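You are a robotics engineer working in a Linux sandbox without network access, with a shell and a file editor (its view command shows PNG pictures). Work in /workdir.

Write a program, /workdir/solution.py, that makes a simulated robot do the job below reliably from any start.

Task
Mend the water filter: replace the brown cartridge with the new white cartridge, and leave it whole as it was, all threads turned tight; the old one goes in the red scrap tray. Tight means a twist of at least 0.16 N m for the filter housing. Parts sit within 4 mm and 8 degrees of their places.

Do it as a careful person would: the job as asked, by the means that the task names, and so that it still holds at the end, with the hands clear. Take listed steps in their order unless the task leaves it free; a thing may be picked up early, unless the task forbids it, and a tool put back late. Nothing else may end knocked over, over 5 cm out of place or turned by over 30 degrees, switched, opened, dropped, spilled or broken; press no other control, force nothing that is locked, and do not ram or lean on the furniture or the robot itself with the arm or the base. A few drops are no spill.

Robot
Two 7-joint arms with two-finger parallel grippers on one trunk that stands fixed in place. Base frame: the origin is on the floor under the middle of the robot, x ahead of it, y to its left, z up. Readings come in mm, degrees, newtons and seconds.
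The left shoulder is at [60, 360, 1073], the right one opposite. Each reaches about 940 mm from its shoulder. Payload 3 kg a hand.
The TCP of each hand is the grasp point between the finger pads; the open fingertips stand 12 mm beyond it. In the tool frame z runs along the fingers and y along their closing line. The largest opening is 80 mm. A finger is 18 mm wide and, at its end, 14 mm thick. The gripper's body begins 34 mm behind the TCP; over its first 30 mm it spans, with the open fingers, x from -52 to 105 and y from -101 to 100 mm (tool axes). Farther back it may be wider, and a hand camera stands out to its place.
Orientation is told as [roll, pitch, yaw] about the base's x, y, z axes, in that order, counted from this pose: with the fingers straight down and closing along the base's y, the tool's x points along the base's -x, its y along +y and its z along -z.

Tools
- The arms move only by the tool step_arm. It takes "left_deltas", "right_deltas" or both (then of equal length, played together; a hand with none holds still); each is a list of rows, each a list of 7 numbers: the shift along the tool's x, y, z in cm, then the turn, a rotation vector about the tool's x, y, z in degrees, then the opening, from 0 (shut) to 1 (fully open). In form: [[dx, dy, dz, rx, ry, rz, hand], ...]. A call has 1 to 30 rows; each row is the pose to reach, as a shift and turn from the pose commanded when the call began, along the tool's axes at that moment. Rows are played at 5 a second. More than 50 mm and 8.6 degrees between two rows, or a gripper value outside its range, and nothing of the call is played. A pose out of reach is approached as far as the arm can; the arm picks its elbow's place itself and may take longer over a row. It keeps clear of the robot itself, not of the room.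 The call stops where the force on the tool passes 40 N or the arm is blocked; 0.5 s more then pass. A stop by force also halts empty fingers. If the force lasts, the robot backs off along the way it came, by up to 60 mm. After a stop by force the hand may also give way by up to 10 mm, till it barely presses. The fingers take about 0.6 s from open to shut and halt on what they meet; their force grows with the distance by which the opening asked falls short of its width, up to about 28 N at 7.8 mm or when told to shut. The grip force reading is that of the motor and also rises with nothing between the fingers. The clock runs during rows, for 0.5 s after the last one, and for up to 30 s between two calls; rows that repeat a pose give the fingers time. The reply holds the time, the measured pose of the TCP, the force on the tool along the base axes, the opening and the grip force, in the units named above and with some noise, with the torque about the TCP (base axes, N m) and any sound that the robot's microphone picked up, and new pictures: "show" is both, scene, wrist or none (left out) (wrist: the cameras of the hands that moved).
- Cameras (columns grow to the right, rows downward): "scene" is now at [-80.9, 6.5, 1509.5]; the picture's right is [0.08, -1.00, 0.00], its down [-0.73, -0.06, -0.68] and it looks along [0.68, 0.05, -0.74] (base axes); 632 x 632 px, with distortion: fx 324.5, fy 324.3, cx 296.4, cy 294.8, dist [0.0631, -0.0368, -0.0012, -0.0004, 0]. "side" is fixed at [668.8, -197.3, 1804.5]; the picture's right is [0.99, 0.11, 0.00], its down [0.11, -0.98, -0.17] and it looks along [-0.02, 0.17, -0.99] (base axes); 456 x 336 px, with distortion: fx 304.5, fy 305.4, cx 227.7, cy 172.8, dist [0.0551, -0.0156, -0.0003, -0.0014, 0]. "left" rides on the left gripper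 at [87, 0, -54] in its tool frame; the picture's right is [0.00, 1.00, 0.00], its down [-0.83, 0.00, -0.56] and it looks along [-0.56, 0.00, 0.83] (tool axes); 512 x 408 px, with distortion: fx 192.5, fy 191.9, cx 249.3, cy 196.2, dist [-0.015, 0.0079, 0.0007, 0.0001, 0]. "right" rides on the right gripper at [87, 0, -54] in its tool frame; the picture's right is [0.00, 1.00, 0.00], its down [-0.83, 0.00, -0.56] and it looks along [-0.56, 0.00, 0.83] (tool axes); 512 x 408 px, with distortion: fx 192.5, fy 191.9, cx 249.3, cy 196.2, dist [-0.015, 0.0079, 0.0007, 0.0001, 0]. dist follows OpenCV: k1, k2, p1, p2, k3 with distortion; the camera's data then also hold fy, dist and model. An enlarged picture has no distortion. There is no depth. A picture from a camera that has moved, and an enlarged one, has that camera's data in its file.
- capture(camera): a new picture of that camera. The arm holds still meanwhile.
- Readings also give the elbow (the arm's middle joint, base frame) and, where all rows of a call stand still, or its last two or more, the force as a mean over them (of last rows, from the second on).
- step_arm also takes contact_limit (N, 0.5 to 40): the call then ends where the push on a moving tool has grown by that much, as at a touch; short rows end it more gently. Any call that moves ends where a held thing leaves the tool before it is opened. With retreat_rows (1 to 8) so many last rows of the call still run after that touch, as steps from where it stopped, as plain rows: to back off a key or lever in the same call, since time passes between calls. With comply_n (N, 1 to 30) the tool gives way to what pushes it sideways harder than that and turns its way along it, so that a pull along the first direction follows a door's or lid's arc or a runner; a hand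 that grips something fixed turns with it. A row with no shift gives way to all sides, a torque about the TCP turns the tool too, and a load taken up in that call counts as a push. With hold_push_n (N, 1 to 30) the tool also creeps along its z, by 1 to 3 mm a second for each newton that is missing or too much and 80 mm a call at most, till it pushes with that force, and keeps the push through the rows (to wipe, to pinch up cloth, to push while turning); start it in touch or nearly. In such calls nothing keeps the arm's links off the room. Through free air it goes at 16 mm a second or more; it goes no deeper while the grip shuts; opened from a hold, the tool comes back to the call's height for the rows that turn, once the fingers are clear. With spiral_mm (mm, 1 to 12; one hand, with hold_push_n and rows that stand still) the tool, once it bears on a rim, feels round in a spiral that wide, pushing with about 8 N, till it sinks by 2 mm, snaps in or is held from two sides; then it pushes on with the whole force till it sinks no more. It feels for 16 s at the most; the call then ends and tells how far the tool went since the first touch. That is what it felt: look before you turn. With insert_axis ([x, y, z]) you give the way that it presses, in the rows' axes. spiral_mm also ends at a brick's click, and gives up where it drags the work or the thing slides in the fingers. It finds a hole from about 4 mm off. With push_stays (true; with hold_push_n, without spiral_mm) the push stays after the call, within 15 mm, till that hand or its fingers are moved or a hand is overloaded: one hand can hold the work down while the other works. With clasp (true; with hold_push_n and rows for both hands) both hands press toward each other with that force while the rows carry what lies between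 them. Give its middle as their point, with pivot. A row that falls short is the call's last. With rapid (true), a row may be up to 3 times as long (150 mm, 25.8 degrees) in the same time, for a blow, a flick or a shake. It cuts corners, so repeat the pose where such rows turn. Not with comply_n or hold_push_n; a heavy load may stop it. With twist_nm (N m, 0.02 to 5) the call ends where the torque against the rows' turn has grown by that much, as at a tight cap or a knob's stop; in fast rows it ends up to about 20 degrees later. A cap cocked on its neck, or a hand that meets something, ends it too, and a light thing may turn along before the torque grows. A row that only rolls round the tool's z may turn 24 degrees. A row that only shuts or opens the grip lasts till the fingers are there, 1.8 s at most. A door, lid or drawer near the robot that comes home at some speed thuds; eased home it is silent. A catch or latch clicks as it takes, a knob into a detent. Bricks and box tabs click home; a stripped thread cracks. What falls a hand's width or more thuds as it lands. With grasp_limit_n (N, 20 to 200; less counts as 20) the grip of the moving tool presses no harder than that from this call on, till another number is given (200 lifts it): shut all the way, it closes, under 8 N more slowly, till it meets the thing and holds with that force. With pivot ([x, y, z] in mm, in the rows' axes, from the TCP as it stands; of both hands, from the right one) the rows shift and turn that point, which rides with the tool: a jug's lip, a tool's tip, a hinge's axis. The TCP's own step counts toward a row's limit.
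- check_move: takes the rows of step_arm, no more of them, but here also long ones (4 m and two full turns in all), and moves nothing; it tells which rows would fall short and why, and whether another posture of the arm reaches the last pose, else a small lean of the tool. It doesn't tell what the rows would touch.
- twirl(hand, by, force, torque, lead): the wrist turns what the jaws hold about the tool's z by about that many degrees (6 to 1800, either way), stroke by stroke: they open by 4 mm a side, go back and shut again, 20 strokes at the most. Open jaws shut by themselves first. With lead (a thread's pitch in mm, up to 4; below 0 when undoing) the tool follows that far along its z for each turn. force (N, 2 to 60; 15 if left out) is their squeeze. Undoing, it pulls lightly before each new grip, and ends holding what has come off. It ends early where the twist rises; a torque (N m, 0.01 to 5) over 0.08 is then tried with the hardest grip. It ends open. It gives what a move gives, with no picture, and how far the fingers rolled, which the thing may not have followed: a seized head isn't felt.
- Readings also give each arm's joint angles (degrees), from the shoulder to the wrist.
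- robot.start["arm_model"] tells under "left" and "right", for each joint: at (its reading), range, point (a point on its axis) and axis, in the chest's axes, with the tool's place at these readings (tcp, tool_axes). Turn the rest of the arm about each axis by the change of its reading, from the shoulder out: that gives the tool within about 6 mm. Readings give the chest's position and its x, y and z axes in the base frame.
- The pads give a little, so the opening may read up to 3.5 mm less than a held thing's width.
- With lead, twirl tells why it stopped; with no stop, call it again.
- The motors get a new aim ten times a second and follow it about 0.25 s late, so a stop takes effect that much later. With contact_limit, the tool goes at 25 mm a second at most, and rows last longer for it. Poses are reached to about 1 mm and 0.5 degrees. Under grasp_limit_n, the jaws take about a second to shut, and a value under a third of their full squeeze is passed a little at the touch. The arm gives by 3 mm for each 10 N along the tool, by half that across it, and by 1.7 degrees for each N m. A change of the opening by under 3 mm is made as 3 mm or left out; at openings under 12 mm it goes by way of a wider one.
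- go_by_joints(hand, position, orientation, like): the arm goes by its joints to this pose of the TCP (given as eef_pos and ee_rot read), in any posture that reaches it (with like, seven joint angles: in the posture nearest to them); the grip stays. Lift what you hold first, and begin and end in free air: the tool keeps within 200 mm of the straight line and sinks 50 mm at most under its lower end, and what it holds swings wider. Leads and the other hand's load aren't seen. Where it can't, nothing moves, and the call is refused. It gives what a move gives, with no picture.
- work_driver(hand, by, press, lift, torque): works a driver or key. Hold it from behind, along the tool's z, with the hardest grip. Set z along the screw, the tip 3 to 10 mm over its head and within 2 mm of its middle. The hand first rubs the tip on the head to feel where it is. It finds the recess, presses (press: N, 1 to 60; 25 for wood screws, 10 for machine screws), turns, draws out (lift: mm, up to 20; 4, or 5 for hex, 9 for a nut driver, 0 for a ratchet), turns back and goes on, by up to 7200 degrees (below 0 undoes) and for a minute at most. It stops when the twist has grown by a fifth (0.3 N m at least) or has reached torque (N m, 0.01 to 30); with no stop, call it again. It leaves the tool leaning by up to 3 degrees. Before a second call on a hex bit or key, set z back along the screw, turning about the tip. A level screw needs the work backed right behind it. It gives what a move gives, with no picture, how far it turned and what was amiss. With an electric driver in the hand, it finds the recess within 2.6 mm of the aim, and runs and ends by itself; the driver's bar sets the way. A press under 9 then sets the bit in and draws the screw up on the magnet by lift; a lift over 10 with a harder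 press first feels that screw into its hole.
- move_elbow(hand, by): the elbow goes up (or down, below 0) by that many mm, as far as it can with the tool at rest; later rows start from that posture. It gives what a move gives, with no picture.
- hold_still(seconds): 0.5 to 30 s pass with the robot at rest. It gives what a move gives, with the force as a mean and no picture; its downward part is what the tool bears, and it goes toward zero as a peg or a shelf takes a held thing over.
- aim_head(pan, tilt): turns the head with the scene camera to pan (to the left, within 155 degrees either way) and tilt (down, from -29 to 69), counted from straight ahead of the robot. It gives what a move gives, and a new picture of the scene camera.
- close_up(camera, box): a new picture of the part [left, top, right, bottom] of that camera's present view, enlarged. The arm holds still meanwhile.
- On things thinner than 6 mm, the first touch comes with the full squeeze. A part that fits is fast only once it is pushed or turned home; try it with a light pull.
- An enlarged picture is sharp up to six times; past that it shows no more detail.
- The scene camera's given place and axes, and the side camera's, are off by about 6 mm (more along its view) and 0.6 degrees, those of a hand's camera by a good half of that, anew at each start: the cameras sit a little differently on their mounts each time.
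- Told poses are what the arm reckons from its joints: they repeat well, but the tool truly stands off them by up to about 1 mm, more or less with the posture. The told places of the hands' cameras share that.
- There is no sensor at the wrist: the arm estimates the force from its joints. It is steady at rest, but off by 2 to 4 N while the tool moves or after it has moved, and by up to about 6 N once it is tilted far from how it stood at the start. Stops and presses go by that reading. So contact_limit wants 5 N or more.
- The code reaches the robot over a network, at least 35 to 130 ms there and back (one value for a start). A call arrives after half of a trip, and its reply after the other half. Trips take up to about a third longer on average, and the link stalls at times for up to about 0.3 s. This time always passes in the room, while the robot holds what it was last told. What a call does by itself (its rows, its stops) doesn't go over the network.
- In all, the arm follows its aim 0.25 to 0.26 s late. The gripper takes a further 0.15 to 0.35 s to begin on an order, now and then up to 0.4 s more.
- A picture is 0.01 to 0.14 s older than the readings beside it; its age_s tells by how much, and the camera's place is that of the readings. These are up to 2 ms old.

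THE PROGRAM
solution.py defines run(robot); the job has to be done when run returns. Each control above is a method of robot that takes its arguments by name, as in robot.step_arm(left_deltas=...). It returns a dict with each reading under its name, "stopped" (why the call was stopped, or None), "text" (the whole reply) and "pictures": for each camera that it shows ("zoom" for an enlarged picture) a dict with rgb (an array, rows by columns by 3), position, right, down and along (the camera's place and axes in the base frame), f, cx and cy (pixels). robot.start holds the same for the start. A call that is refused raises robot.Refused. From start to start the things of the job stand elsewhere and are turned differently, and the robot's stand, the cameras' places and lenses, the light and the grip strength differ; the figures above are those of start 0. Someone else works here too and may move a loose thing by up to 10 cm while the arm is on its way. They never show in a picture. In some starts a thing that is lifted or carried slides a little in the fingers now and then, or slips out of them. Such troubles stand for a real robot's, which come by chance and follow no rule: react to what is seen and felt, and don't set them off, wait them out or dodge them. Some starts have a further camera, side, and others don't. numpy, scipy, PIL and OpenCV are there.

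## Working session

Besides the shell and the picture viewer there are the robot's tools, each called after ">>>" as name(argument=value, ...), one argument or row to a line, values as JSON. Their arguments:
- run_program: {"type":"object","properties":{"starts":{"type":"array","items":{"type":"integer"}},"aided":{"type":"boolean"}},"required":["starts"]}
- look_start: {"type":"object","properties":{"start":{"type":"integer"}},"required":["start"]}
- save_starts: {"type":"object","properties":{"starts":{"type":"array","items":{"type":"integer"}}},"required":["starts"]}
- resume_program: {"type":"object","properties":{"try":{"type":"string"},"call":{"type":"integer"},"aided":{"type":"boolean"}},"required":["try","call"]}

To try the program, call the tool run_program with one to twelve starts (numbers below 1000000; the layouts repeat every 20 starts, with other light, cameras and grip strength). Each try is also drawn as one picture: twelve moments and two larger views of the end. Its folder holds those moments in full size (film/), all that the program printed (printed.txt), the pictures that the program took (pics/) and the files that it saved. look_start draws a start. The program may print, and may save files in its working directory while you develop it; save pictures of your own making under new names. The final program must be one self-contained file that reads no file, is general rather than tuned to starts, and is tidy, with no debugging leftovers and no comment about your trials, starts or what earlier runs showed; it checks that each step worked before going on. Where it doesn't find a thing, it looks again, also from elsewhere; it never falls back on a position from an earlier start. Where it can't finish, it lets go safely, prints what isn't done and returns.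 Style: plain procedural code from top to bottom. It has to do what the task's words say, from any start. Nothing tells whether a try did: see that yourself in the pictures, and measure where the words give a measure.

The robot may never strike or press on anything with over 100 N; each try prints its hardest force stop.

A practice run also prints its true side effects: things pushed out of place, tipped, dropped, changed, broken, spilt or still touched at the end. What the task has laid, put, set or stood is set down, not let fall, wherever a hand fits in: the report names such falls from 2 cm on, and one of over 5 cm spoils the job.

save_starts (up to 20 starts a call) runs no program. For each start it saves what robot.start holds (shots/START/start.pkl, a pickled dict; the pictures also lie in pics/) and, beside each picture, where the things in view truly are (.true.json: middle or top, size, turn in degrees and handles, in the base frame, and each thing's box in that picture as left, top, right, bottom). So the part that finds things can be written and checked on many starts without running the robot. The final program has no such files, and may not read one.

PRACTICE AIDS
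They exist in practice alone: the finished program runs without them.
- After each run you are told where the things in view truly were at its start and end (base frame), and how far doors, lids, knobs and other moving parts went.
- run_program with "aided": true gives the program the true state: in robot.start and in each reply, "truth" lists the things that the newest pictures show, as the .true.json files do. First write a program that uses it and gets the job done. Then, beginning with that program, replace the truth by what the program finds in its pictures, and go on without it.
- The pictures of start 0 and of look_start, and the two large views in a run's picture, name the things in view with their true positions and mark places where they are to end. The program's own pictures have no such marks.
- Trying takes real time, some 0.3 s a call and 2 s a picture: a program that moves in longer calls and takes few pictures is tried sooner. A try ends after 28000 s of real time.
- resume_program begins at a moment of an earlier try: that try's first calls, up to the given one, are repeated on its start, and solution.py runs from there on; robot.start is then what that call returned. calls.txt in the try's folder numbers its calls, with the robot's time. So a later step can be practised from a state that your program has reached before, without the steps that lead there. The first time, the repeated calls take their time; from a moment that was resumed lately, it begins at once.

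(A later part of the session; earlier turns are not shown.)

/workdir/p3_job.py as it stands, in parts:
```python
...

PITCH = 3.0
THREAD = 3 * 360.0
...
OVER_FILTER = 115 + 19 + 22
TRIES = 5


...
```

```bash
cd /workdir && cat p1_vision.py
```

```text
"""Mends the water filter.

The left hand unscrews the housing, stands it on the table and moves the stopper to the new cartridge. The right hand
stands the old cartridge in the red tray. The left hand seats the new one, puts the housing back and screws it tight.
Lengths are in mm and angles in degrees. The dict rig holds the robot and all that is known of the scene.
"""
import cv2
import numpy as np
from scipy.optimize import least_squares
from scipy.spatial.transform import Rotation

UP = np.array([0.0, 0.0, 1.0])
TABLE = 750.0
TRAY_FLOOR = TABLE + 4.0
SEAT = TABLE + 31.0

# The parts are round. Heights count along the axis from the part's top, in mm.
# rims:  (radius, height, flat end that it borders: 1 top / -1 bottom / 0 none, 1 if it borders the side)
# paint: (radius, height, flat end that it lies on, 1 if it lies on the side, 1 has the part's colour / -1 has not)
# rests: (lean in degrees, height of the top) for each way in which it can rest on a flat top
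# width, depth: the grip's opening, and how far under the top it grips
HOUSING = {
    'length': 141.0, 'radius': 31.0, 'width': 56.0, 'depth': 24.0, 'colour': 'blue', 'rests': [(0, 141), (91, 28.6)],
    'rims': [(28.6, 0, 1, 1), (17.7, 0, 1, 0), (28.5, -30.7, 0, 1), (31, -141, -1, 1)],
    'paint': [(23, 0, 1, 0, 1), (28.5, -10, 0, 1, 1), (28.5, -26, 0, 1, 1), (31, -136, 0, 1, 1), (36, 0, 1, 0, -1)]}
CARTRIDGE = {
    'length': 115.0, 'radius': 20.5, 'width': 41.5, 'depth': 28.0, 'colour': 'blue', 'rests': [(0, 115), (90, 20.5)],
    'rims': [(20.5, 0, 1, 1), (7, 0, 1, 0), (20.5, -7.5, 0, 1), (20.5, -115, -1, 1), (7, -115, -1, 0)],
    'paint': [(14, 0, 1, 0, 1), (20.5, -3.5, 0, 1, 1), (20.5, -22, 0, 1, -1), (20.5, -90, 0, 1, -1),
              (20.5, -111.5, 0, 1, 1), (14, -115, -1, 0, 1), (28, 0, 1, 0, -1)]}
PLUGGED = {
    'length': 115.0, 'radius': 20.5, 'width': 41.5, 'depth': 12.0, 'colour': 'blue', 'rests': [(0, 115), (90, 20.5)],
    'rims': [(20.5, 0, 1, 1), (15.4, 4, 1, 1), (7.8, 18.7, 1, 1), (20.5, -7.5, 0, 1), (20.5, -115, -1, 1)],
    'paint': [(18.3, 0, 0, 1, 1), (20.5, -3.5, 0, 1, 1), (20.5, -22, 0, 1, -1), (20.5, -90, 0, 1, -1),
              (20.5, -111.5, 0, 1, 1), (8.5, 11, 0, 1, -1), (28, 0, 1, 0, -1)]}
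STOPPER = {
    'length': 30.5, 'radius': 15.4, 'width': 17.0, 'depth': 1.5,
    'rims': [(7.8, 0, 1, 1), (15.4, -14.5, 0, 1), (15.4, -18.5, -1, 1)], 'paint': []}
COLLAR = {
    'length': 0.0, 'radius': 28.5, 'colour': 'dark',
    'rims': [(28.5, -0.3, 0, 1), (27.9, 5.5, 0, 1), (26.8, 13.5, 0, 1), (22.7, 12, 0, 1)],
    'paint': [(28.2, 2.6, 0, 1, 1), (32, 0, 0, 1, -1), (27.3, 9.5, 0, 1, -1)]}
# Outlines from the filter's seat, x toward the tap.
BASE_OUTLINE = [(-57, -55, -3), (105, -55, -3), (105, 55, -3), (-57, 55, -3), (-57, -55, -3)]
TAP_OUTLINE = [(85, 0, 8), (85, 0, 40), (85, 0, 70), (94, 0, 89), (115, 0, 96), (136, 0, 89), (145, 0, 70)]
# The red tray's rim from the middle of its floor.
TRAY_OUTLINE = [(-80, -55, 31), (80, -55, 31), (80, 55, 31), (-80, 55, 31), (-80, -55, 31)]


# ---- Seeing ----

def unit(v):
    return v / np.maximum(np.linalg.norm(v, axis=-1, keepdims=True), 1e-9)


def turned(degrees):
    return Rotation.from_rotvec(degrees, degrees=True).as_matrix()


def lean(up):
    """By how much an axis is off the vertical."""
    return np.degrees(np.arccos(np.clip(up[2], -1, 1)))


def make_view(picture, mount=(0, 0, 0, 0, 0, 0)):
    """A picture as a pinhole view, with the camera's place put right by its mount error."""
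    rgb = np.ascontiguousarray(picture['rgb'])
    f, centre = float(picture['f']), np.array([picture['cx'], picture['cy']], float)
    if picture.get('dist') is not None:
        plain = np.array([[f, 0, centre[0]], [0, f, centre[1]], [0, 0, 1]])
        lens = plain.copy()
        lens[1, 1] = picture.get('fy', f)
        rgb = cv2.undistort(rgb, lens, np.array(picture['dist'], float), None, plain)
    axes = Rotation.from_matrix(np.column_stack([picture[k] for k in ('right', 'down', 'along')])).as_matrix()
    mount = np.array(mount, float)
    view = {'rgb': rgb, 'f': f, 'centre': centre,
            'eye': np.array(picture['position'], float) + axes @ mount[:3], 'axes': axes @ turned(mount[3:])}

    logs = np.log(cv2.GaussianBlur(rgb.astype(np.float32), (0, 0), 1.1) + 10)
    gx, gy = (cv2.Sobel(logs, cv2.CV_32F, i, 1 - i) / 8 for i in (1, 0))
    energy = (gx * gx + gy * gy).sum(2)
    view['logs'] = logs
    view['grain'] = max(float(np.sqrt(np.percentile(energy, 35))), 0.003)
    view['edges'] = (np.dstack([(gx * gx - gy * gy).sum(2), 2 * (gx * gy).sum(2)])
                     / (energy + (0.015 + 2 * view['grain']) ** 2)[..., None])
    bright = logs[..., 1] >= np.percentile(logs[..., 1], 70)
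    view['tint'] = logs - logs[..., 1:2] - np.median((logs - logs[..., 1:2])[bright], axis=0)
    view['blue'] = np.clip((view['tint'][..., 2] - 0.08) / 0.14, 0, 1)
    view['dark'] = np.clip(np.percentile(logs[..., 1], 85) - logs[..., 1] - 0.8, 0, 1)
    return view


def pixels(view, points):
    d = (points - view['eye']) @ view['axes']
    return view['centre'] + view['f'] * d[..., :2] / np.maximum(d[..., 2:], 1.0)


def on_level(view, uv, height):
    """Where the rays through these pixels meet a level plane."""
    rays = np.concatenate([(uv - view['centre']) / view['f'], np.ones_like(uv[..., :1])], -1) @ view['axes'].T
    return view['eye'] + rays * (height - view['eye'][2]) / np.minimum(rays[..., 2:], -1e-3)


def lookup(image, uv):
    """The image's values at these pixels; zero outside it."""
    flat = uv.reshape(-1, 2).astype(np.float32)
    padded = np.concatenate([flat, np.zeros((-len(flat) % 1024, 2), np.float32)]).reshape(-1, 1024, 2)
    values = cv2.remap(image, padded, None, cv2.INTER_LINEAR)
    return values.reshape((-1,) + image.shape[2:])[:len(flat)].reshape(uv.shape[:-1] + image.shape[2:])


def circles(view, rows, tops, ups, count):
    """For N poses, points round each row's circle: place, pixel, outward direction in the picture, and if seen."""
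    rows = np.array(rows, float)
    radius, height, end, side = (rows[None, :, None, i] for i in range(4))
    to_eye = view['eye'] - tops
    over = (to_eye * ups).sum(1)
    toward = to_eye - ups * over[:, None]
    away = np.linalg.norm(toward, axis=1)
    toward = unit(toward + 1e-6)
    across = np.cross(ups, toward)
    angle = np.linspace(0, 2 * np.pi, count, endpoint=False)
    cos, sin = np.cos(angle)[None, :, None], np.sin(angle)[None, :, None]
    radial = (cos * toward[:, None] + sin * across[:, None])[:, None]
    tangent = (cos * across[:, None] - sin * toward[:, None])[:, None]
    points = tops[:, None, None] + height[..., None] * ups[:, None, None] + radius[..., None] * radial
    uv = pixels(view, points)
    normal = unit(pixels(view, points + 0.5 * tangent) - uv)[..., ::-1] * (1, -1)
    side_seen = (side > 0) & (away[:, None, None] * np.cos(angle) > radius + 0.05 * away[:, None, None])
    end_seen = end * (over[:, None, None] - height) > 0.1 * away[:, None, None]
    return points, uv, normal, side_seen | end_seen


def edge_match(edges, uv, normal):
    """1 where a clear edge runs across this direction, -1 where one runs along it, 0 where there is none."""
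    field, nx, ny = lookup(edges, uv), normal[..., 0], normal[..., 1]
    return field[..., 0] * (nx ** 2 - ny ** 2) + field[..., 1] * 2 * nx * ny


def pose_scores(view, part, tops, ups, slack):
    """How well the part matches the picture at each pose (0 to about 1), when it may be off by slack mm."""
    reach = np.median(np.linalg.norm(tops - view['eye'], axis=1))
    blur = max(0.5 * slack * view['f'] / reach, 0.7)
    edges = cv2.GaussianBlur(view['edges'], (0, 0), blur) * max(1.0, blur / 2.0)
    scores = []
    for i in range(0, len(tops), 3000):
        chunk = tops[i:i + 3000], ups[i:i + 3000]
        _, uv, normal, seen = circles(view, part['rims'], *chunk, 24)
        score = (edge_match(edges, uv, normal) * seen).sum((1, 2)) / np.maximum(seen.sum((1, 2)), 1)
        if part['paint']:
            _, uv, _, seen = circles(view, part['paint'], *chunk, 12)
            colour = lookup(view[part['colour']], uv)
            wanted = np.array(part['paint'])[None, :, None, 4] > 0
            hit, miss = ((colour * w).sum((1, 2)) / np.maximum(w.sum((1, 2)), 1)
                         for w in (seen & wanted, seen & ~wanted))
            score = np.maximum(score, 0) * (0.25 + 0.75 * np.clip(hit - 0.7 * miss, 0, 1))
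        scores.append(score)
    return np.concatenate(scores)


def fit_pose(view, part, top, up, freedom):
    """Moves a nearly right pose onto the rims in the picture.

    Each row of freedom is a shift (mm) and a turn about the top (degrees) by which the pose may well be off.
    Gives the top, the axis and the share of the rims that lies on edges.
    """
    def moved(x):
        change = x @ freedom
        return top + change[:3], turned(change[3:])

    x, share = np.zeros(len(freedom)), 0.0
    for width in (6.0, 4.0, 2.5):
        origin, turn = moved(x)
        points, uv, normal, seen = circles(view, part['rims'], origin[None], (turn @ up)[None], 72)
        points, uv, normal = points[seen], uv[seen], normal[seen]
        steps = np.arange(-8, 8.1, 0.5)
        profile = lookup(view['logs'], uv[:, None] + steps[None, :, None] * normal[:, None])
        slope = 2 * np.linalg.norm(np.gradient(profile, axis=1), axis=2)
        peak = np.zeros(slope.shape, bool)
        peak[:, 2:-2] = (slope[:, 2:-2] >= slope[:, 1:-3]) & (slope[:, 2:-2] > slope[:, 3:-1])
        best = (peak * np.sqrt(slope) * np.exp(-(steps / width) ** 2)).argmax(1)
        index = np.arange(len(best))
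        good = peak[index, best] & (slope[index, best] > 0.006 + 2.2 * view['grain']) & (profile.min((1, 2)) > 0)
        if good.sum() < 12:
            return top, up, 0.0
        around = np.clip(best[:, None] + np.arange(-2, 3), 0, len(steps) - 1)
        weight = slope[index[:, None], around] ** 4 + 1e-12
        offset = (weight * steps[around]).sum(1) / weight.sum(1)
        found, normal, model = (uv + offset[:, None] * normal)[good], normal[good], (points[good] - origin) @ turn

        def misfit(x):
            origin, turn = moved(x)
            return np.append(((pixels(view, origin + model @ turn.T) - found) * normal).sum(1), 0.7 * x)

        result = least_squares(misfit, x, loss='cauchy', f_scale=0.3 * width, max_nfev=25)
        x = result.x
        share = float((np.abs(result.fun[:-len(x)]) < 1.3).sum() / len(good))
    origin, turn = moved(x)
    return origin, turn @ up, share


def grid(*ranges):
    return np.stack(np.meshgrid(*ranges, indexing='ij'), -1).reshape(-1, len(ranges))


def span(half, step):
    n = int(np.ceil(half / step))
    return np.arange(-n, n + 1) * step


def fit_standing(view, part, guess, reach, rise=0.0):
    """An upright part within reach (sideways) and rise (up or down) of a guess: top, axis and the fit's share."""
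    top = np.array(guess, float)
    for half, height, step in ((reach, rise, 2.0), (2.0, min(rise, 2.0), 0.7)):
        tops = top + grid(span(half, step), span(half, step), span(height, step))
        top = tops[pose_scores(view, part, tops, np.tile(UP, (len(tops), 1)), step).argmax()]
    return fit_pose(view, part, top, UP, np.diag([3, 3, rise, 0, 0, 0])[:3])


def fit_free(view, part, top, up):
    """A part that may lean or lie, near a guess: its top, its axis and the fit's share."""
    scatter = np.random.default_rng(0).normal(size=(2, 3000, 3))
    for spread in (5, 4, 3, 2, 1.4, 1):
        tops = top + spread * scatter[0]
        ups = unit(tops - (top - part['length'] * up + spread * scatter[1]))
        best = np.argsort(-pose_scores(view, part, tops, ups, spread))[:10]
        top, up = tops[best].mean(0), unit(ups[best].mean(0))
    return fit_pose(view, part, top, up, 3 * np.eye(6))


def plainest(fits):
    """Of fits with ever more freedom, the first that is about as good as the best."""
    return next(fit for fit in fits if fit[2] > max(other[2] for other in fits) - 0.1)


def fit_mount(pictures, part, guess):
    """A hand camera's mount error, from its pictures of one upright part: the error, the part's top, the misfit."""
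    told = [make_view(picture) for picture in pictures]
    x = np.concatenate([np.zeros(6), guess])
    for reach, rise in ((14, 10), (2, 2)):
        seen = []
        for picture in pictures:
            view = make_view(picture, x[:6])
            top, _, share = fit_standing(view, part, x[6:], reach, rise)
            seen.append((top - view['eye']) @ view['axes'] if share > 0.35 else None)
        if sum(q is not None for q in seen) < 3:
            return np.zeros(6), guess, np.inf

        def misfit(x):
            errors = []
            for view, q in zip(told, seen):
                if q is not None:
                    e = ((x[6:] - view['eye']) @ view['axes'] - x[:3]) @ turned(x[3:6]) - q
                    errors.append(e - 0.6 * unit(q) * (e @ unit(q)))
            return np.concatenate(errors + [0.2 * x[:3] / 4, 0.2 * x[3:6] / 0.4, [0.2 * (x[8] - guess[2]) / 0.5]])

        result = least_squares(misfit, x, loss='soft_l1', f_scale=0.4)
        x = result.x
    return x[:6], x[6:], float(np.abs(result.fun[:-7]).max())


def search_standing(view, part, centre, half):
    """The best match for an upright part within a level rectangle round a guess of its top: the top and its score."""
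    tops = centre + grid(span(half[0], 5), span(half[1], 5), [0])
    scores = pose_scores(view, part, tops, np.tile(UP, (len(tops), 1)), 5)
    return tops[scores.argmax()], scores.max()


def search_anyhow(view, part, spots):
    """The best match for a part that stands or lies with its middle over one of these spots: top, axis and score."""
    coloured = cv2.dilate(view[part['colour']], np.ones((5, 5)))
    tops, ups = [], []
    for tilt, height in part['rests']:
        for yaw in range(0, 360, 12 if tilt else 360):
            up = turned([0, 0, yaw]) @ turned([0, tilt, 0]) @ UP
            top = spots + 0.5 * part['length'] * up * (1, 1, 0) + height * UP
            tops.append(top[lookup(coloured, pixels(view, top)) > 0.5] if tilt else top)
            ups.append(np.tile(up, (len(tops[-1]), 1)))
    tops, ups = np.vstack(tops), np.vstack(ups)
    scores = pose_scores(view, part, tops, ups, 5)
    return tops[scores.argmax()], ups[scores.argmax()], scores.max()


def match_outline(view, lines, origin, tries, slack):
    """The best of these level shifts and turns (x, y, yaw) for a thing with straight edges: its origin and x axis."""
    starts, steps = np.vstack([line[:-1] for line in lines]), np.vstack([np.diff(line, axis=0) for line in lines])
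    outline = starts + np.linspace(0.1, 0.9, 12)[:, None, None] * steps
    edges = cv2.GaussianBlur(view['edges'], (0, 0), slack * view['f'] / np.linalg.norm(origin - view['eye']))
    origins, turns = origin + tries * (1, 1, 0), turned(tries * (0, 0, 1))
    uv, ahead = (pixels(view, origins[:, None, None] + np.einsum('nij,abj->nabi', turns, points))
                 for points in (outline, outline + unit(steps)))
    best = edge_match(edges, uv, unit(ahead - uv)[..., ::-1] * (1, -1)).mean((1, 2)).argmax()
    return origins[best], turns[best][:, 0]


def find_base(view, seat, half=0, yaws=range(0, 360, 2)):
    """The filter's base within half of a guess of its seat: the seat and the direction in which the tap stands."""
    return match_outline(view, [BASE_OUTLINE, TAP_OUTLINE], seat, grid(span(half, 4), span(half, 4), yaws), 3)


def find_red_tray(view):
    """The middle of the red tray's floor, or None."""
    red = ((view['tint'].sum(2) > 0.42) & (view['tint'][..., 0] > 0.35) & (view['logs'][..., 0] > 3.2)).astype(np.uint8)
    _, labels, stats, _ = cv2.connectedComponentsWithStats(cv2.morphologyEx(red, cv2.MORPH_OPEN, np.ones((3, 3))))
    for label in 1 + np.argsort(-stats[1:, cv2.CC_STAT_AREA])[:4]:
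        uv = np.argwhere(labels == label)[:, ::-1].astype(float)
        box = cv2.boxPoints(cv2.minAreaRect(on_level(view, uv, TABLE + 19)[:, :2].astype(np.float32)))
        short, long = sorted((box[1] - box[0], box[2] - box[1]), key=np.linalg.norm)
        if 90 < np.linalg.norm(short) < 160 and 140 < np.linalg.norm(long) < 210:
            tries = grid(span(9, 1), span(9, 1), np.degrees(np.arctan2(long[1], long[0])) + span(4, 1))
            return match_outline(view, [TRAY_OUTLINE], np.append(box.mean(0), TRAY_FLOOR), tries, 1.5)[0]
    return None


def bare_table(view, near):
    """Points of the table top, how far each lies from the nearest thing or edge, and from the table's sides."""
    xs, ys = np.arange(250, 1000, 4.0), np.arange(-640, 760, 4.0)
    points = grid(xs, ys, [TABLE]).reshape(len(xs), len(ys), 3)
    logs = lookup(view['logs'], pixels(view, points))
    slope = np.hypot(*(np.linalg.norm(g, axis=2) for g in np.gradient(logs, axis=(0, 1))))
    tint = lookup(view['tint'], pixels(view, points))
    plain = (slope < 0.03 + 2 * view['grain']) & (logs.min(2) > 1) & (np.abs(tint).max(2) < 0.35)
    room = 4 * cv2.distanceTransform(np.pad(plain, 1).astype(np.uint8), cv2.DIST_L2, 5)[1:-1, 1:-1]
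    _, labels = cv2.connectedComponents((room > 14).astype(np.uint8))
    close = np.linalg.norm(points[..., :2] - near[:2], axis=2) < 200
    top = labels == 1 + np.bincount(labels[close], minlength=2)[1:].argmax()
    y = points[top][:, 1]
    return points[top], room[top], np.minimum(y - y.min(initial=ys[-1]), y.max(initial=ys[0]) - y) + 14


def fit_held(view, part, top, up, place, closing):
    """A part between the pads, which may have slid down or swung about their line: top, axis and the fit's share."""
    fits = []
    for may_swing in (0, 1):
        near_top, near_up = top, up
        for slides, swing, step in ((np.arange(-10, 41, 2), 30, 2.0), (span(2, 0.7), 2, 0.7)):
            tries = grid(slides, span(1.4, 0.7), span(may_swing * swing, step))
            swings = turned(tries[:, 2:] * closing)
            tops = place + swings @ (near_top - place) - tries[:, :1] * UP + tries[:, 1:2] * closing
            scores = pose_scores(view, part, tops, swings @ near_up, step)
            best = (scores - 0.002 * np.linalg.norm(tries, axis=1)).argmax()
            near_top, near_up = tops[best], swings[best] @ near_up
        freedom = [[*UP, 0, 0, 0], [*closing, 0, 0, 0], [*np.cross(np.radians(closing), near_top - place), *closing]]
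        fits.append(fit_pose(view, part, near_top, near_up, np.array(freedom)))
    if max(fit[2] for fit in fits) < 0.6:
        fits.append(fit_free(view, part, near_top, near_up))
    return plainest(fits)
```

```bash
cd /workdir && cat p2_motion.py; cat build.sh
```

```text
# ---- Moving, finding and handling ----

DOWNWARD = np.diag([-1.0, 1.0, -1.0])
SIDES = {'left': 1.0, 'right': -1.0}
MIDDLE_YAW = {'left': -90.0, 'right': 50.0}
OPEN = 80.0
HOVER = 50.0
HIGH = 1030.0
SLANT = 35.0
# Points on the fingers, the gripper's body and the wrist, in the axes of the tool.
HAND = np.vstack([grid([-10, 10], [-58, 58], [-20, 12]), grid(np.linspace(-52, 105, 7), span(100, 25), [-34, -64]),
                  grid(span(60, 30), span(60, 30), [-120, -180, -240])])


class Trouble(Exception):
    """A step did not work out."""


def ask(rig, control, **arguments):
    """Calls a control of the robot and keeps its readings."""
    reply = getattr(rig['robot'], control)(**arguments)
    rig['now'].update(reply)
    return reply


def tool_pose(rig, hand):
    turn = Rotation.from_euler('xyz', rig['now'][hand + '_ee_rot'], degrees=True)
    return np.array(rig['now'][hand + '_eef_pos'], float), turn.as_matrix() @ DOWNWARD


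def upright(yaw):
    """The tool's axes with the fingers straight down."""
    return turned([0, 0, yaw]) @ DOWNWARD


def heading(direction):
    return np.degrees(np.arctan2(direction[1], direction[0]))


def at_height(point, height):
    return np.array([point[0], point[1], height], float)


def apart(a, b):
    """The distance as seen from above."""
    return np.linalg.norm((a - b)[..., :2], axis=-1)


def standing(part, top):
    """A thing in the room: its form, the middle of its top, its axis, and if it has to be looked for."""
    return {'part': part, 'top': top, 'up': UP, 'lost': False}


def foot_of(thing):
    return thing['top'] - thing['part']['length'] * thing['up']


def seat(rig):
    """The middle of the filter's collar, where the cartridge and the housing sit."""
    return rig['things']['collar']['top']


def note_seat(rig, thing):
    """Takes the filter's place from a part that sits on it."""
    rig['things']['collar'] = standing(COLLAR, at_height(foot_of(thing), SEAT))


def on_filter(thing):
    """Tells if a part stands at the height of the filter's seat."""
    return lean(thing['up']) < SLANT and SEAT - 6 < foot_of(thing)[2] < SEAT + 30


def load_of(rig, hand):
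    """The part that a hand holds, as it stands in the room."""
    held = rig['held'][hand]
    place, axes = tool_pose(rig, hand)
    return {'part': held['part'], 'top': place + axes @ held['top'], 'up': axes @ held['up']}


def spare_reach(hand, place):
    """How much farther out the hand could go, with its fingers straight down."""
    return 88 + np.sqrt(719 ** 2 - (place[..., 2] - 866) ** 2) - apart(place, np.array([60, 360 * SIDES[hand], 0]))


def play(rig, hand, rows, **options):
    """Plays rows given in mm and degrees. Gives why they were stopped, or None."""
    deltas = [[float(v) for v in (*np.divide(row[:3], 10), *row[3:], rig['opening'][hand] / OPEN)] for row in rows]
    reply = ask(rig, 'step_arm', **{hand + '_deltas': deltas}, **options)
    held, gap, stopped = rig['held'][hand], reply[hand + '_finger_gap'], reply['stopped']
    if held and (gap < held['part']['width'] - 7 or 'left the tool' in (stopped or '')):
        let_go(rig, hand, lost=True)
        raise Trouble('the %s slipped out' % held['name'])
    return stopped


def set_opening(rig, hand, opening):
    if min(opening, OPEN) != rig['opening'][hand]:
        rig['opening'][hand] = min(opening, OPEN)
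        play(rig, hand, np.zeros((2, 6)))


def let_go(rig, hand, lost=False):
    """Opens the hand and notes where its load is left. A stopper counts as a part of the cartridge that it is in."""
    name, load = rig['held'][hand]['name'], load_of(rig, hand)
    rig['held'][hand] = None
    if load['part'] is not STOPPER:
        rig['things'][name] = dict(load, lost=lost)
    set_opening(rig, hand, load['part']['width'] + 28)


def move(rig, hand, place, axes, step=30.0, **options):
    """Goes straight toward a pose, step mm a row. Gives why it was stopped, or None."""
    for _ in range(4):
        start, start_axes = tool_pose(rig, hand)
        way = np.append((place - start) @ start_axes, Rotation.from_matrix(start_axes.T @ axes).as_rotvec(degrees=True))
        count = int(np.ceil(max(1, np.linalg.norm(way[:3]) / step, np.linalg.norm(way[3:]) / 8)))
        stopped = play(rig, hand, [way * i / count for i in range(1, min(count, 30) + 1)], **options)
        if stopped or count <= 30:
            break
    return stopped


def reach(rig, hand, place, axes, within=5.0, **options):
    """Goes straight to a pose and makes sure that it got there."""
    for _ in range(3):
        if move(rig, hand, place, axes, **options):
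            raise Trouble('the %s hand met something' % hand)
        now, now_axes = tool_pose(rig, hand)
        off = np.linalg.norm(now - place)
        if off < within:
            break
    if off > within + 4 or np.linalg.norm(now_axes - axes) > 0.02 * (within + 4):
        raise Trouble('the %s hand does not reach' % hand)


def obstacles(rig):
    """What is on the table, as round columns: their highest points and their radii."""
    base = [(0, 0, 62), (50, 0, 62), (0, 27, 29), (85, 99, 15), (115, 99, 15), (145, 99, 15)]
    found = [(seat(rig) + out * rig['tap'] + height * UP, radius) for out, height, radius in base]
    for thing in rig['things'].values():
        part, up = thing['part'], thing['up']
        rise = part['radius'] * np.linalg.norm(up[:2])
        for along in (20 if part is PLUGGED else 0, -0.5 * part['length'], -part['length']):
            found.append((thing['top'] + along * up + rise * UP, part['radius']))
    return np.array([point for point, _ in found]), np.array([radius for _, radius in found])


def safe_level(rig, hand, start, end):
    """The height of the TCP at which an upright hand and its load pass over everything between two places."""
    points, radii = obstacles(rig)
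    way = (end - start)[:2]
    along = np.clip((points - start)[:, :2] @ way / max(way @ way, 1.0), 0, 1)
    gaps = apart(points, start + along[:, None] * (end - start)) - radii
    needs = [(70, 30), (135, -16)]
    held = rig['held'][hand]
    if held:
        needs.append((held['part']['radius'] + 25, foot_of(held)[2] + 24))
    return max(points[gaps < width, 2].max(initial=SEAT + 5) + over for width, over in needs)


def go_over(rig, hand, place, axes, within=5.0):
    """Goes up, across and down to a pose, turning the way that the wrist allows."""
    start, start_axes = tool_pose(rig, hand)
    slanted = max(lean(-start_axes[:, 2]), lean(-axes[:, 2])) > 20
    level = max(safe_level(rig, hand, start, place), HIGH if slanted else 0)
    if not slanted and spare_reach(hand, place) < -10:
        raise Trouble('the %s hand does not reach' % hand)
    if start[2] < level - 6:
        reach(rig, hand, at_height(start, level), start_axes, step=20)
    first, last = ((heading(-a[:, 0]) - MIDDLE_YAW[hand] + 180) % 360 for a in (start_axes, axes))
    if abs(first - last) > 150:
        reach(rig, hand, tool_pose(rig, hand)[0], upright(MIDDLE_YAW[hand]))
    care = {'contact_limit': 15} if slanted else {}
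    if place[2] < level - 6:
        reach(rig, hand, at_height(place, level), axes, **care)
    reach(rig, hand, place, axes, within, **care)


def rest(rig, hand):
    """Takes a hand up and aside, out of the other's way and out of the head's view."""
    aside = seat(rig)[1] + (290 if hand == 'left' else -390)
    go_over(rig, hand, np.array([430, aside, 1150]), upright(0), 20)


def grip_pose(thing, yaw):
    """The hand's pose round a part: along its axis or, if it lies, slanting, with the camera toward its foot."""
    up = thing['up']
    tilt = turned(unit(np.cross(UP, up)) * min(lean(up), SLANT))
    if lean(up) > SLANT:
        return thing['top'] - 18 * up + 5 * UP, tilt @ upright(heading(up))
    return thing['top'] - thing['part']['depth'] * up, tilt @ upright(yaw)


def standing_pose(rig, hand, foot, yaw):
    """The hand's pose in which its load is upright with its foot at this place."""
    held = rig['held'][hand]
    axes = Rotation.align_vectors([UP], [upright(yaw) @ held['up']])[0].as_matrix() @ upright(yaw)
    return foot - axes @ foot_of(held), axes


def free_yaw(rig, pose_at, yaws=range(-90, 61, 15)):
    """The turn at which a hand in pose_at(turn) keeps farthest from the things round it."""
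    points, radii = obstacles(rig)

    def room(yaw):
        place, axes = pose_at(yaw)
        hand = (place + HAND @ axes.T)[:, None]
        gaps = np.maximum(apart(hand, points) - radii, hand[..., 2] - points[:, 2] + 10)
        return gaps[:, apart(points, place) > 30].min(initial=18) - 0.02 * abs(yaw)

    return max(yaws, key=room)


def note_lens(rig, camera, picture):
    """Keeps a camera's optics; for a hand's camera in the axes of the tool."""
    view = make_view(picture)
    place, axes = tool_pose(rig, camera) if camera in SIDES else (np.zeros(3), np.eye(3))
    rig['lens'][camera] = {'eye': (view['eye'] - place) @ axes, 'axes': axes.T @ view['axes'], 'f': view['f'],
                           'centre': view['centre'], 'size': view['rgb'].shape[1::-1]}


def enlarged(rig, camera, points, margin):
    """An enlarged picture that takes in these points, with a margin in mm."""
    points = (np.reshape(points, (-1, 1, 3)) + margin * np.vstack([np.eye(3), -np.eye(3)])).reshape(-1, 3)
    if camera in SIDES:
        place, axes = tool_pose(rig, camera)
        points = (points - place) @ axes
    lens = rig['lens'][camera]
    uv, size = pixels(lens, points), np.array(lens['size'])
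    box = [*np.clip(uv.min(0), 0, size - 60), *np.clip(uv.max(0), 60, size)]
    return ask(rig, 'close_up', camera=camera, box=[int(v) for v in box])['pictures']['zoom']


def look(rig, camera, points, margin):
    return make_view(enlarged(rig, camera, points, margin), rig['mount'][camera])


def look_wide(rig, hand):
    return make_view(ask(rig, 'capture', camera=hand)['pictures'][hand], rig['mount'][hand])


def survey(rig):
    """The head's view of all the table that the hands can reach."""
    return look(rig, 'scene', [(620, -500, TABLE), (620, 640, TABLE), (330, 0, TABLE), (850, 0, 950)], 0)


def measure(rig, hand, thing):
    """Looks closely where a part is, if it leans and, of a cartridge, if the stopper is in it. Tells if it is there."""
    part, guess, up = thing['part'], thing['top'], thing['up']
    lies = lean(up) > SLANT
    view = look(rig, hand, [guess, foot_of(thing)] if lies else guess, 55)
    found = []
    for form in (CARTRIDGE, PLUGGED) if part is CARTRIDGE or part is PLUGGED else (part,):
        fits = [] if lies else [fit_standing(view, form, guess, 14, 0 if form is COLLAR else 5)]
        if lies or fits[0][2] < 0.6 and form is not COLLAR:
            fits.append(fit_free(view, form, guess if lies else fits[0][0], up))
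        top, axis, share = plainest(fits)
        score = pose_scores(view, form, top[None], axis[None], 1)[0]
        if share > 0.45 and score > 0.27:
            found.append((score + 0.2 * (form is PLUGGED), {'part': form, 'top': top, 'up': axis}))
    if found:
        thing.update(max(found, key=lambda entry: entry[0])[1])
    return bool(found)


def seek(rig, thing, view, near, half):
    """Looks for a part, standing or lying, on the table or on the filter's base round a place. Tells if it shows."""
    part = thing['part']
    if part is COLLAR:
        thing['top'], rig['tap'] = find_base(view, near, 110, heading(rig['tap']) + span(30, 5))
        return True
    spots = at_height(near, 0) + grid(span(half, 5), span(half, 5), [SEAT, TABLE + 2])
    for other in rig['things'].values():
        if other is not thing and other['part']['radius'] == part['radius']:
            spots = spots[apart(spots, (other['top'] + foot_of(other)) / 2) > 38]
    top, up, score = search_anyhow(view, part, spots)
    foot = top - part['length'] * up
    if part is CARTRIDGE and apart(top, near) < apart(foot, near) - 1:
        top, up = foot, -up  # Its ends look alike, and it has fallen away from where it stood.
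    if score > 0.27:
        thing.update(top=top, up=up)
    return score > 0.27


def close_in(rig, hand, thing, yaw, over):
    """Goes over a part until it is seen right under the hand or its load. Gives the hand's turn, or None."""
    for _ in range(3):
        guess = thing['top']
        if rig['held'][hand]:
            turn = yaw or 0
            go_over(rig, hand, *standing_pose(rig, hand, guess + over * UP, turn))
        else:
            turn = free_yaw(rig, lambda yaw: grip_pose(thing, yaw)) if yaw is None else yaw
            place, axes = grip_pose(thing, turn)
            go_over(rig, hand, place - (thing['part']['depth'] + over) * axes[:, 2], axes)
        if not measure(rig, hand, thing):
            return None
        if apart(thing['top'], guess) < 6:
            return turn
    return None


def locate(rig, hand, name, yaw=None, over=HOVER):
    """Finds a part: where it was, else from high over that place, else with the head. Gives the hand's turn."""
    thing = rig['things'][name]
    last = dict(thing)
    try:
        turn = None if last['lost'] else close_in(rig, hand, thing, yaw, over)
        for with_head, side in ((False, 0), (False, -90), (True, 0)):
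            if turn is None:
                thing.update(last)
                if with_head:
                    ask(rig, 'move_elbow', hand=hand, by=100)
                    rest(rig, hand)
                    seek(rig, thing, survey(rig), last['top'], 380)
                near = thing['top']
                go_over(rig, hand, at_height(near, max(HIGH, safe_level(rig, hand, near, near))), upright(side), 30)
                if seek(rig, thing, look(rig, hand, at_height(near, 810), 190), near, 170):
                    turn = close_in(rig, hand, thing, yaw, over)
        if turn is None:
            raise Trouble('the %s is not to be found' % name)
    except Trouble:
        thing.update(last, lost=True)
        raise
    if on_filter(thing) and not last['lost']:
        note_seat(rig, thing)
    thing['lost'] = False
    return turn


def calibrate(rig, hand, name, height):
    """Finds how a hand's camera sits on its mount, by three looks at a part whose top is at this height."""
    thing = rig['things'][name]
    for _ in range(3):
        locate(rig, hand, name, 0)
        pictures = []
        for yaw in (0, 60, -60):
            reach(rig, hand, thing['top'] + 43 * UP, upright(yaw))
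            pictures.append(enlarged(rig, hand, thing['top'], 55))
        mount, top, misfit = fit_mount(pictures, thing['part'], at_height(thing['top'], height))
        if misfit < 1.0:
            rig['mount'][hand], thing['top'] = mount, top
            return
    raise Trouble('the views of the %s camera do not agree' % hand)


def grip(rig, hand, name, thing):
    """Shuts the hand on a part and checks that it is between the pads."""
    part = thing['part']
    set_opening(rig, hand, 0.0)
    if abs(rig['now'][hand + '_finger_gap'] - part['width']) > 4:
        set_opening(rig, hand, part['width'] + 28)
        raise Trouble('the grip missed the %s' % name)
    place, axes = tool_pose(rig, hand)
    rig['held'][hand] = {'name': name, 'part': part, 'top': (thing['top'] - place) @ axes, 'up': thing['up'] @ axes}
    rig['things'].pop(name, None)


def pick(rig, hand, name, thing, yaw):
    """From over a part, goes down round it and grips it."""
    place, axes = grip_pose(thing, yaw)
    set_opening(rig, hand, thing['part']['width'] + 34)
    reach(rig, hand, place - (thing['part']['depth'] + 22) * axes[:, 2], axes, 0.6)
    reach(rig, hand, place, axes, 0.6, step=5, contact_limit=10)
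    grip(rig, hand, name, thing)


def measure_hold(rig, hand):
    """Looks how the load sits in the fingers. Gives the middle of its foot."""
    load = load_of(rig, hand)
    place, axes = tool_pose(rig, hand)
    view = look(rig, hand, [load['top'], foot_of(load)], load['part']['radius'] + 14)
    top, up, share = fit_held(view, load['part'], load['top'], load['up'], place, axes[:, 1])
    if share > 0.35:
        rig['held'][hand].update(top=(top - place) @ axes, up=up @ axes)
    return foot_of(load_of(rig, hand))


def lift(rig, hand, height):
    """Draws the load up, setting it upright, until its foot is at this height, even if it slides on the way."""
    foot, yaw = foot_of(load_of(rig, hand)), rig['now'][hand + '_ee_rot'][2]
    for _ in range(3):
        reach(rig, hand, *standing_pose(rig, hand, at_height(foot, max(height, foot[2])), yaw), step=15)
        foot = measure_hold(rig, hand)
        if foot[2] > height - 6:
            break


def set_down(rig, hand, foot, yaw, entry, slack):
    """Lowers the load from over the height entry until its foot rests at a place, give or take slack, and lets go.

    Where it comes to rest too high, as on a rim, it is raised a little and tried a little to each side.
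    """
    height = entry + 14
    for aside in ((0, 0), (0, 0), (1.8, 0), (-1.8, 0), (0, 1.8), (0, -1.8)):
        place, axes = standing_pose(rig, hand, foot + (*aside, 0), yaw)
        reach(rig, hand, place + (height - foot[2]) * UP, axes, 0.5, step=15)
        touched = height > foot[2] + 12 and move(rig, hand, place + 9 * UP, axes, step=4, contact_limit=8)
        touched = touched or move(rig, hand, place - (9 + slack) * UP, axes, step=2, contact_limit=6)
        high = tool_pose(rig, hand)[0][2] - place[2]
        if abs(high) > slack:
            high = measure_hold(rig, hand)[2] - foot[2]
        if touched and abs(high) < slack:
            let_go(rig, hand)
            return
        height = foot[2] + high + 4
    reach(rig, hand, standing_pose(rig, hand, at_height(foot, entry + 24), yaw)[0], axes, step=10)
    raise Trouble('the %s does not go down into its place' % rig['held'][hand]['name'])


def stand_up(rig, hand):
    """Turns a part that was gripped lying upright in the air, and stands it where it lay."""
    load = load_of(rig, hand)
    spot = rig['held'][hand].setdefault('spot', (load['top'] + foot_of(load)) / 2 - load['part']['radius'] * UP)
    yaw = free_yaw(rig, lambda yaw: standing_pose(rig, hand, spot, yaw), SIDES[hand] * np.arange(-30, 61, 15))
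    go_over(rig, hand, *standing_pose(rig, hand, spot + 70 * UP, yaw))
    measure_hold(rig, hand)
    set_down(rig, hand, spot, yaw, spot[2] + 20, 12)


def take(rig, hand, name, height, yaw=None):
    """Picks a part up, standing it up first if it lies, and lifts its foot to this height."""
    for _ in range(3):
        if not rig['held'][hand]:
            turn = locate(rig, hand, name) if yaw is None else yaw
            pick(rig, hand, name, rig['things'][name], turn)
        if lean(-rig['held'][hand]['up']) < SLANT and 'spot' not in rig['held'][hand]:
            lift(rig, hand, height)
            return
        stand_up(rig, hand)
        yaw = None
    raise Trouble('the %s does not stay upright' % name)
#!/bin/bash
cd /workdir
if [ "$1" = dev ]; then cat p1_vision.py p2_motion.py p3_job.py devwrap.py $2 > solution.py; else cat p1_vision.py p2_motion.py p3_job.py > solution.py; fi
python -c "import solution" && rm -f log.txt
```

```bash
cd /workdir && python - <<'E'
s=open('p3_job.py').read()
old=s[s.index("PITCH = 3.0"):s.index("TRIES = 5\n")+len("TRIES = 5\n")]
new='''PITCH = 3.0  # of the housing's thread
THREAD = 3 * 360.0  # the turn from tight to free
STROKE = 168.0  # the turn in one grip
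STROKE_YAWS = (-120.0, 48.0)  # the hand's turns at which a stroke begins: to undo, to do up
GIVE = 1.7  # of the wrist, in degrees for each N m
OVER_FILTER = 115 + 19 + 22  # over the seat, with room to spare above the cartridge and its stopper
TRIES = 5  # for each step
'''
open('p3_job.py','w').write(s.replace(old,new))
s=open('p2_motion.py').read()
s=s.replace('''MIDDLE_YAW = {'left': -90.0, 'right': 50.0}
OPEN = 80.0
HOVER = 50.0
HIGH = 1030.0
SLANT = 35.0
''','''MIDDLE_YAW = {'left': -90.0, 'right': 50.0}  # the middle of each wrist's range
OPEN = 80.0
HOVER = 50.0  # how far over a part the hand looks at it
HIGH = 1030.0  # the height from which the hand looks round
SLANT = 35.0  # a part that leans more counts as lying, and is gripped at this slant
''')
s=s.replace('''    """Turns a part that was gripped lying upright in the air, and stands it where it lay."""''','''    """Turns a part that was gripped lying upright in the air, and stands it on the spot where it lay."""''')
open('p2_motion.py','w').write(s)
E
./build.sh && awk 'length>120' solution.py | wc -l && cp solution.py final_v1.py
```

```text
0
```

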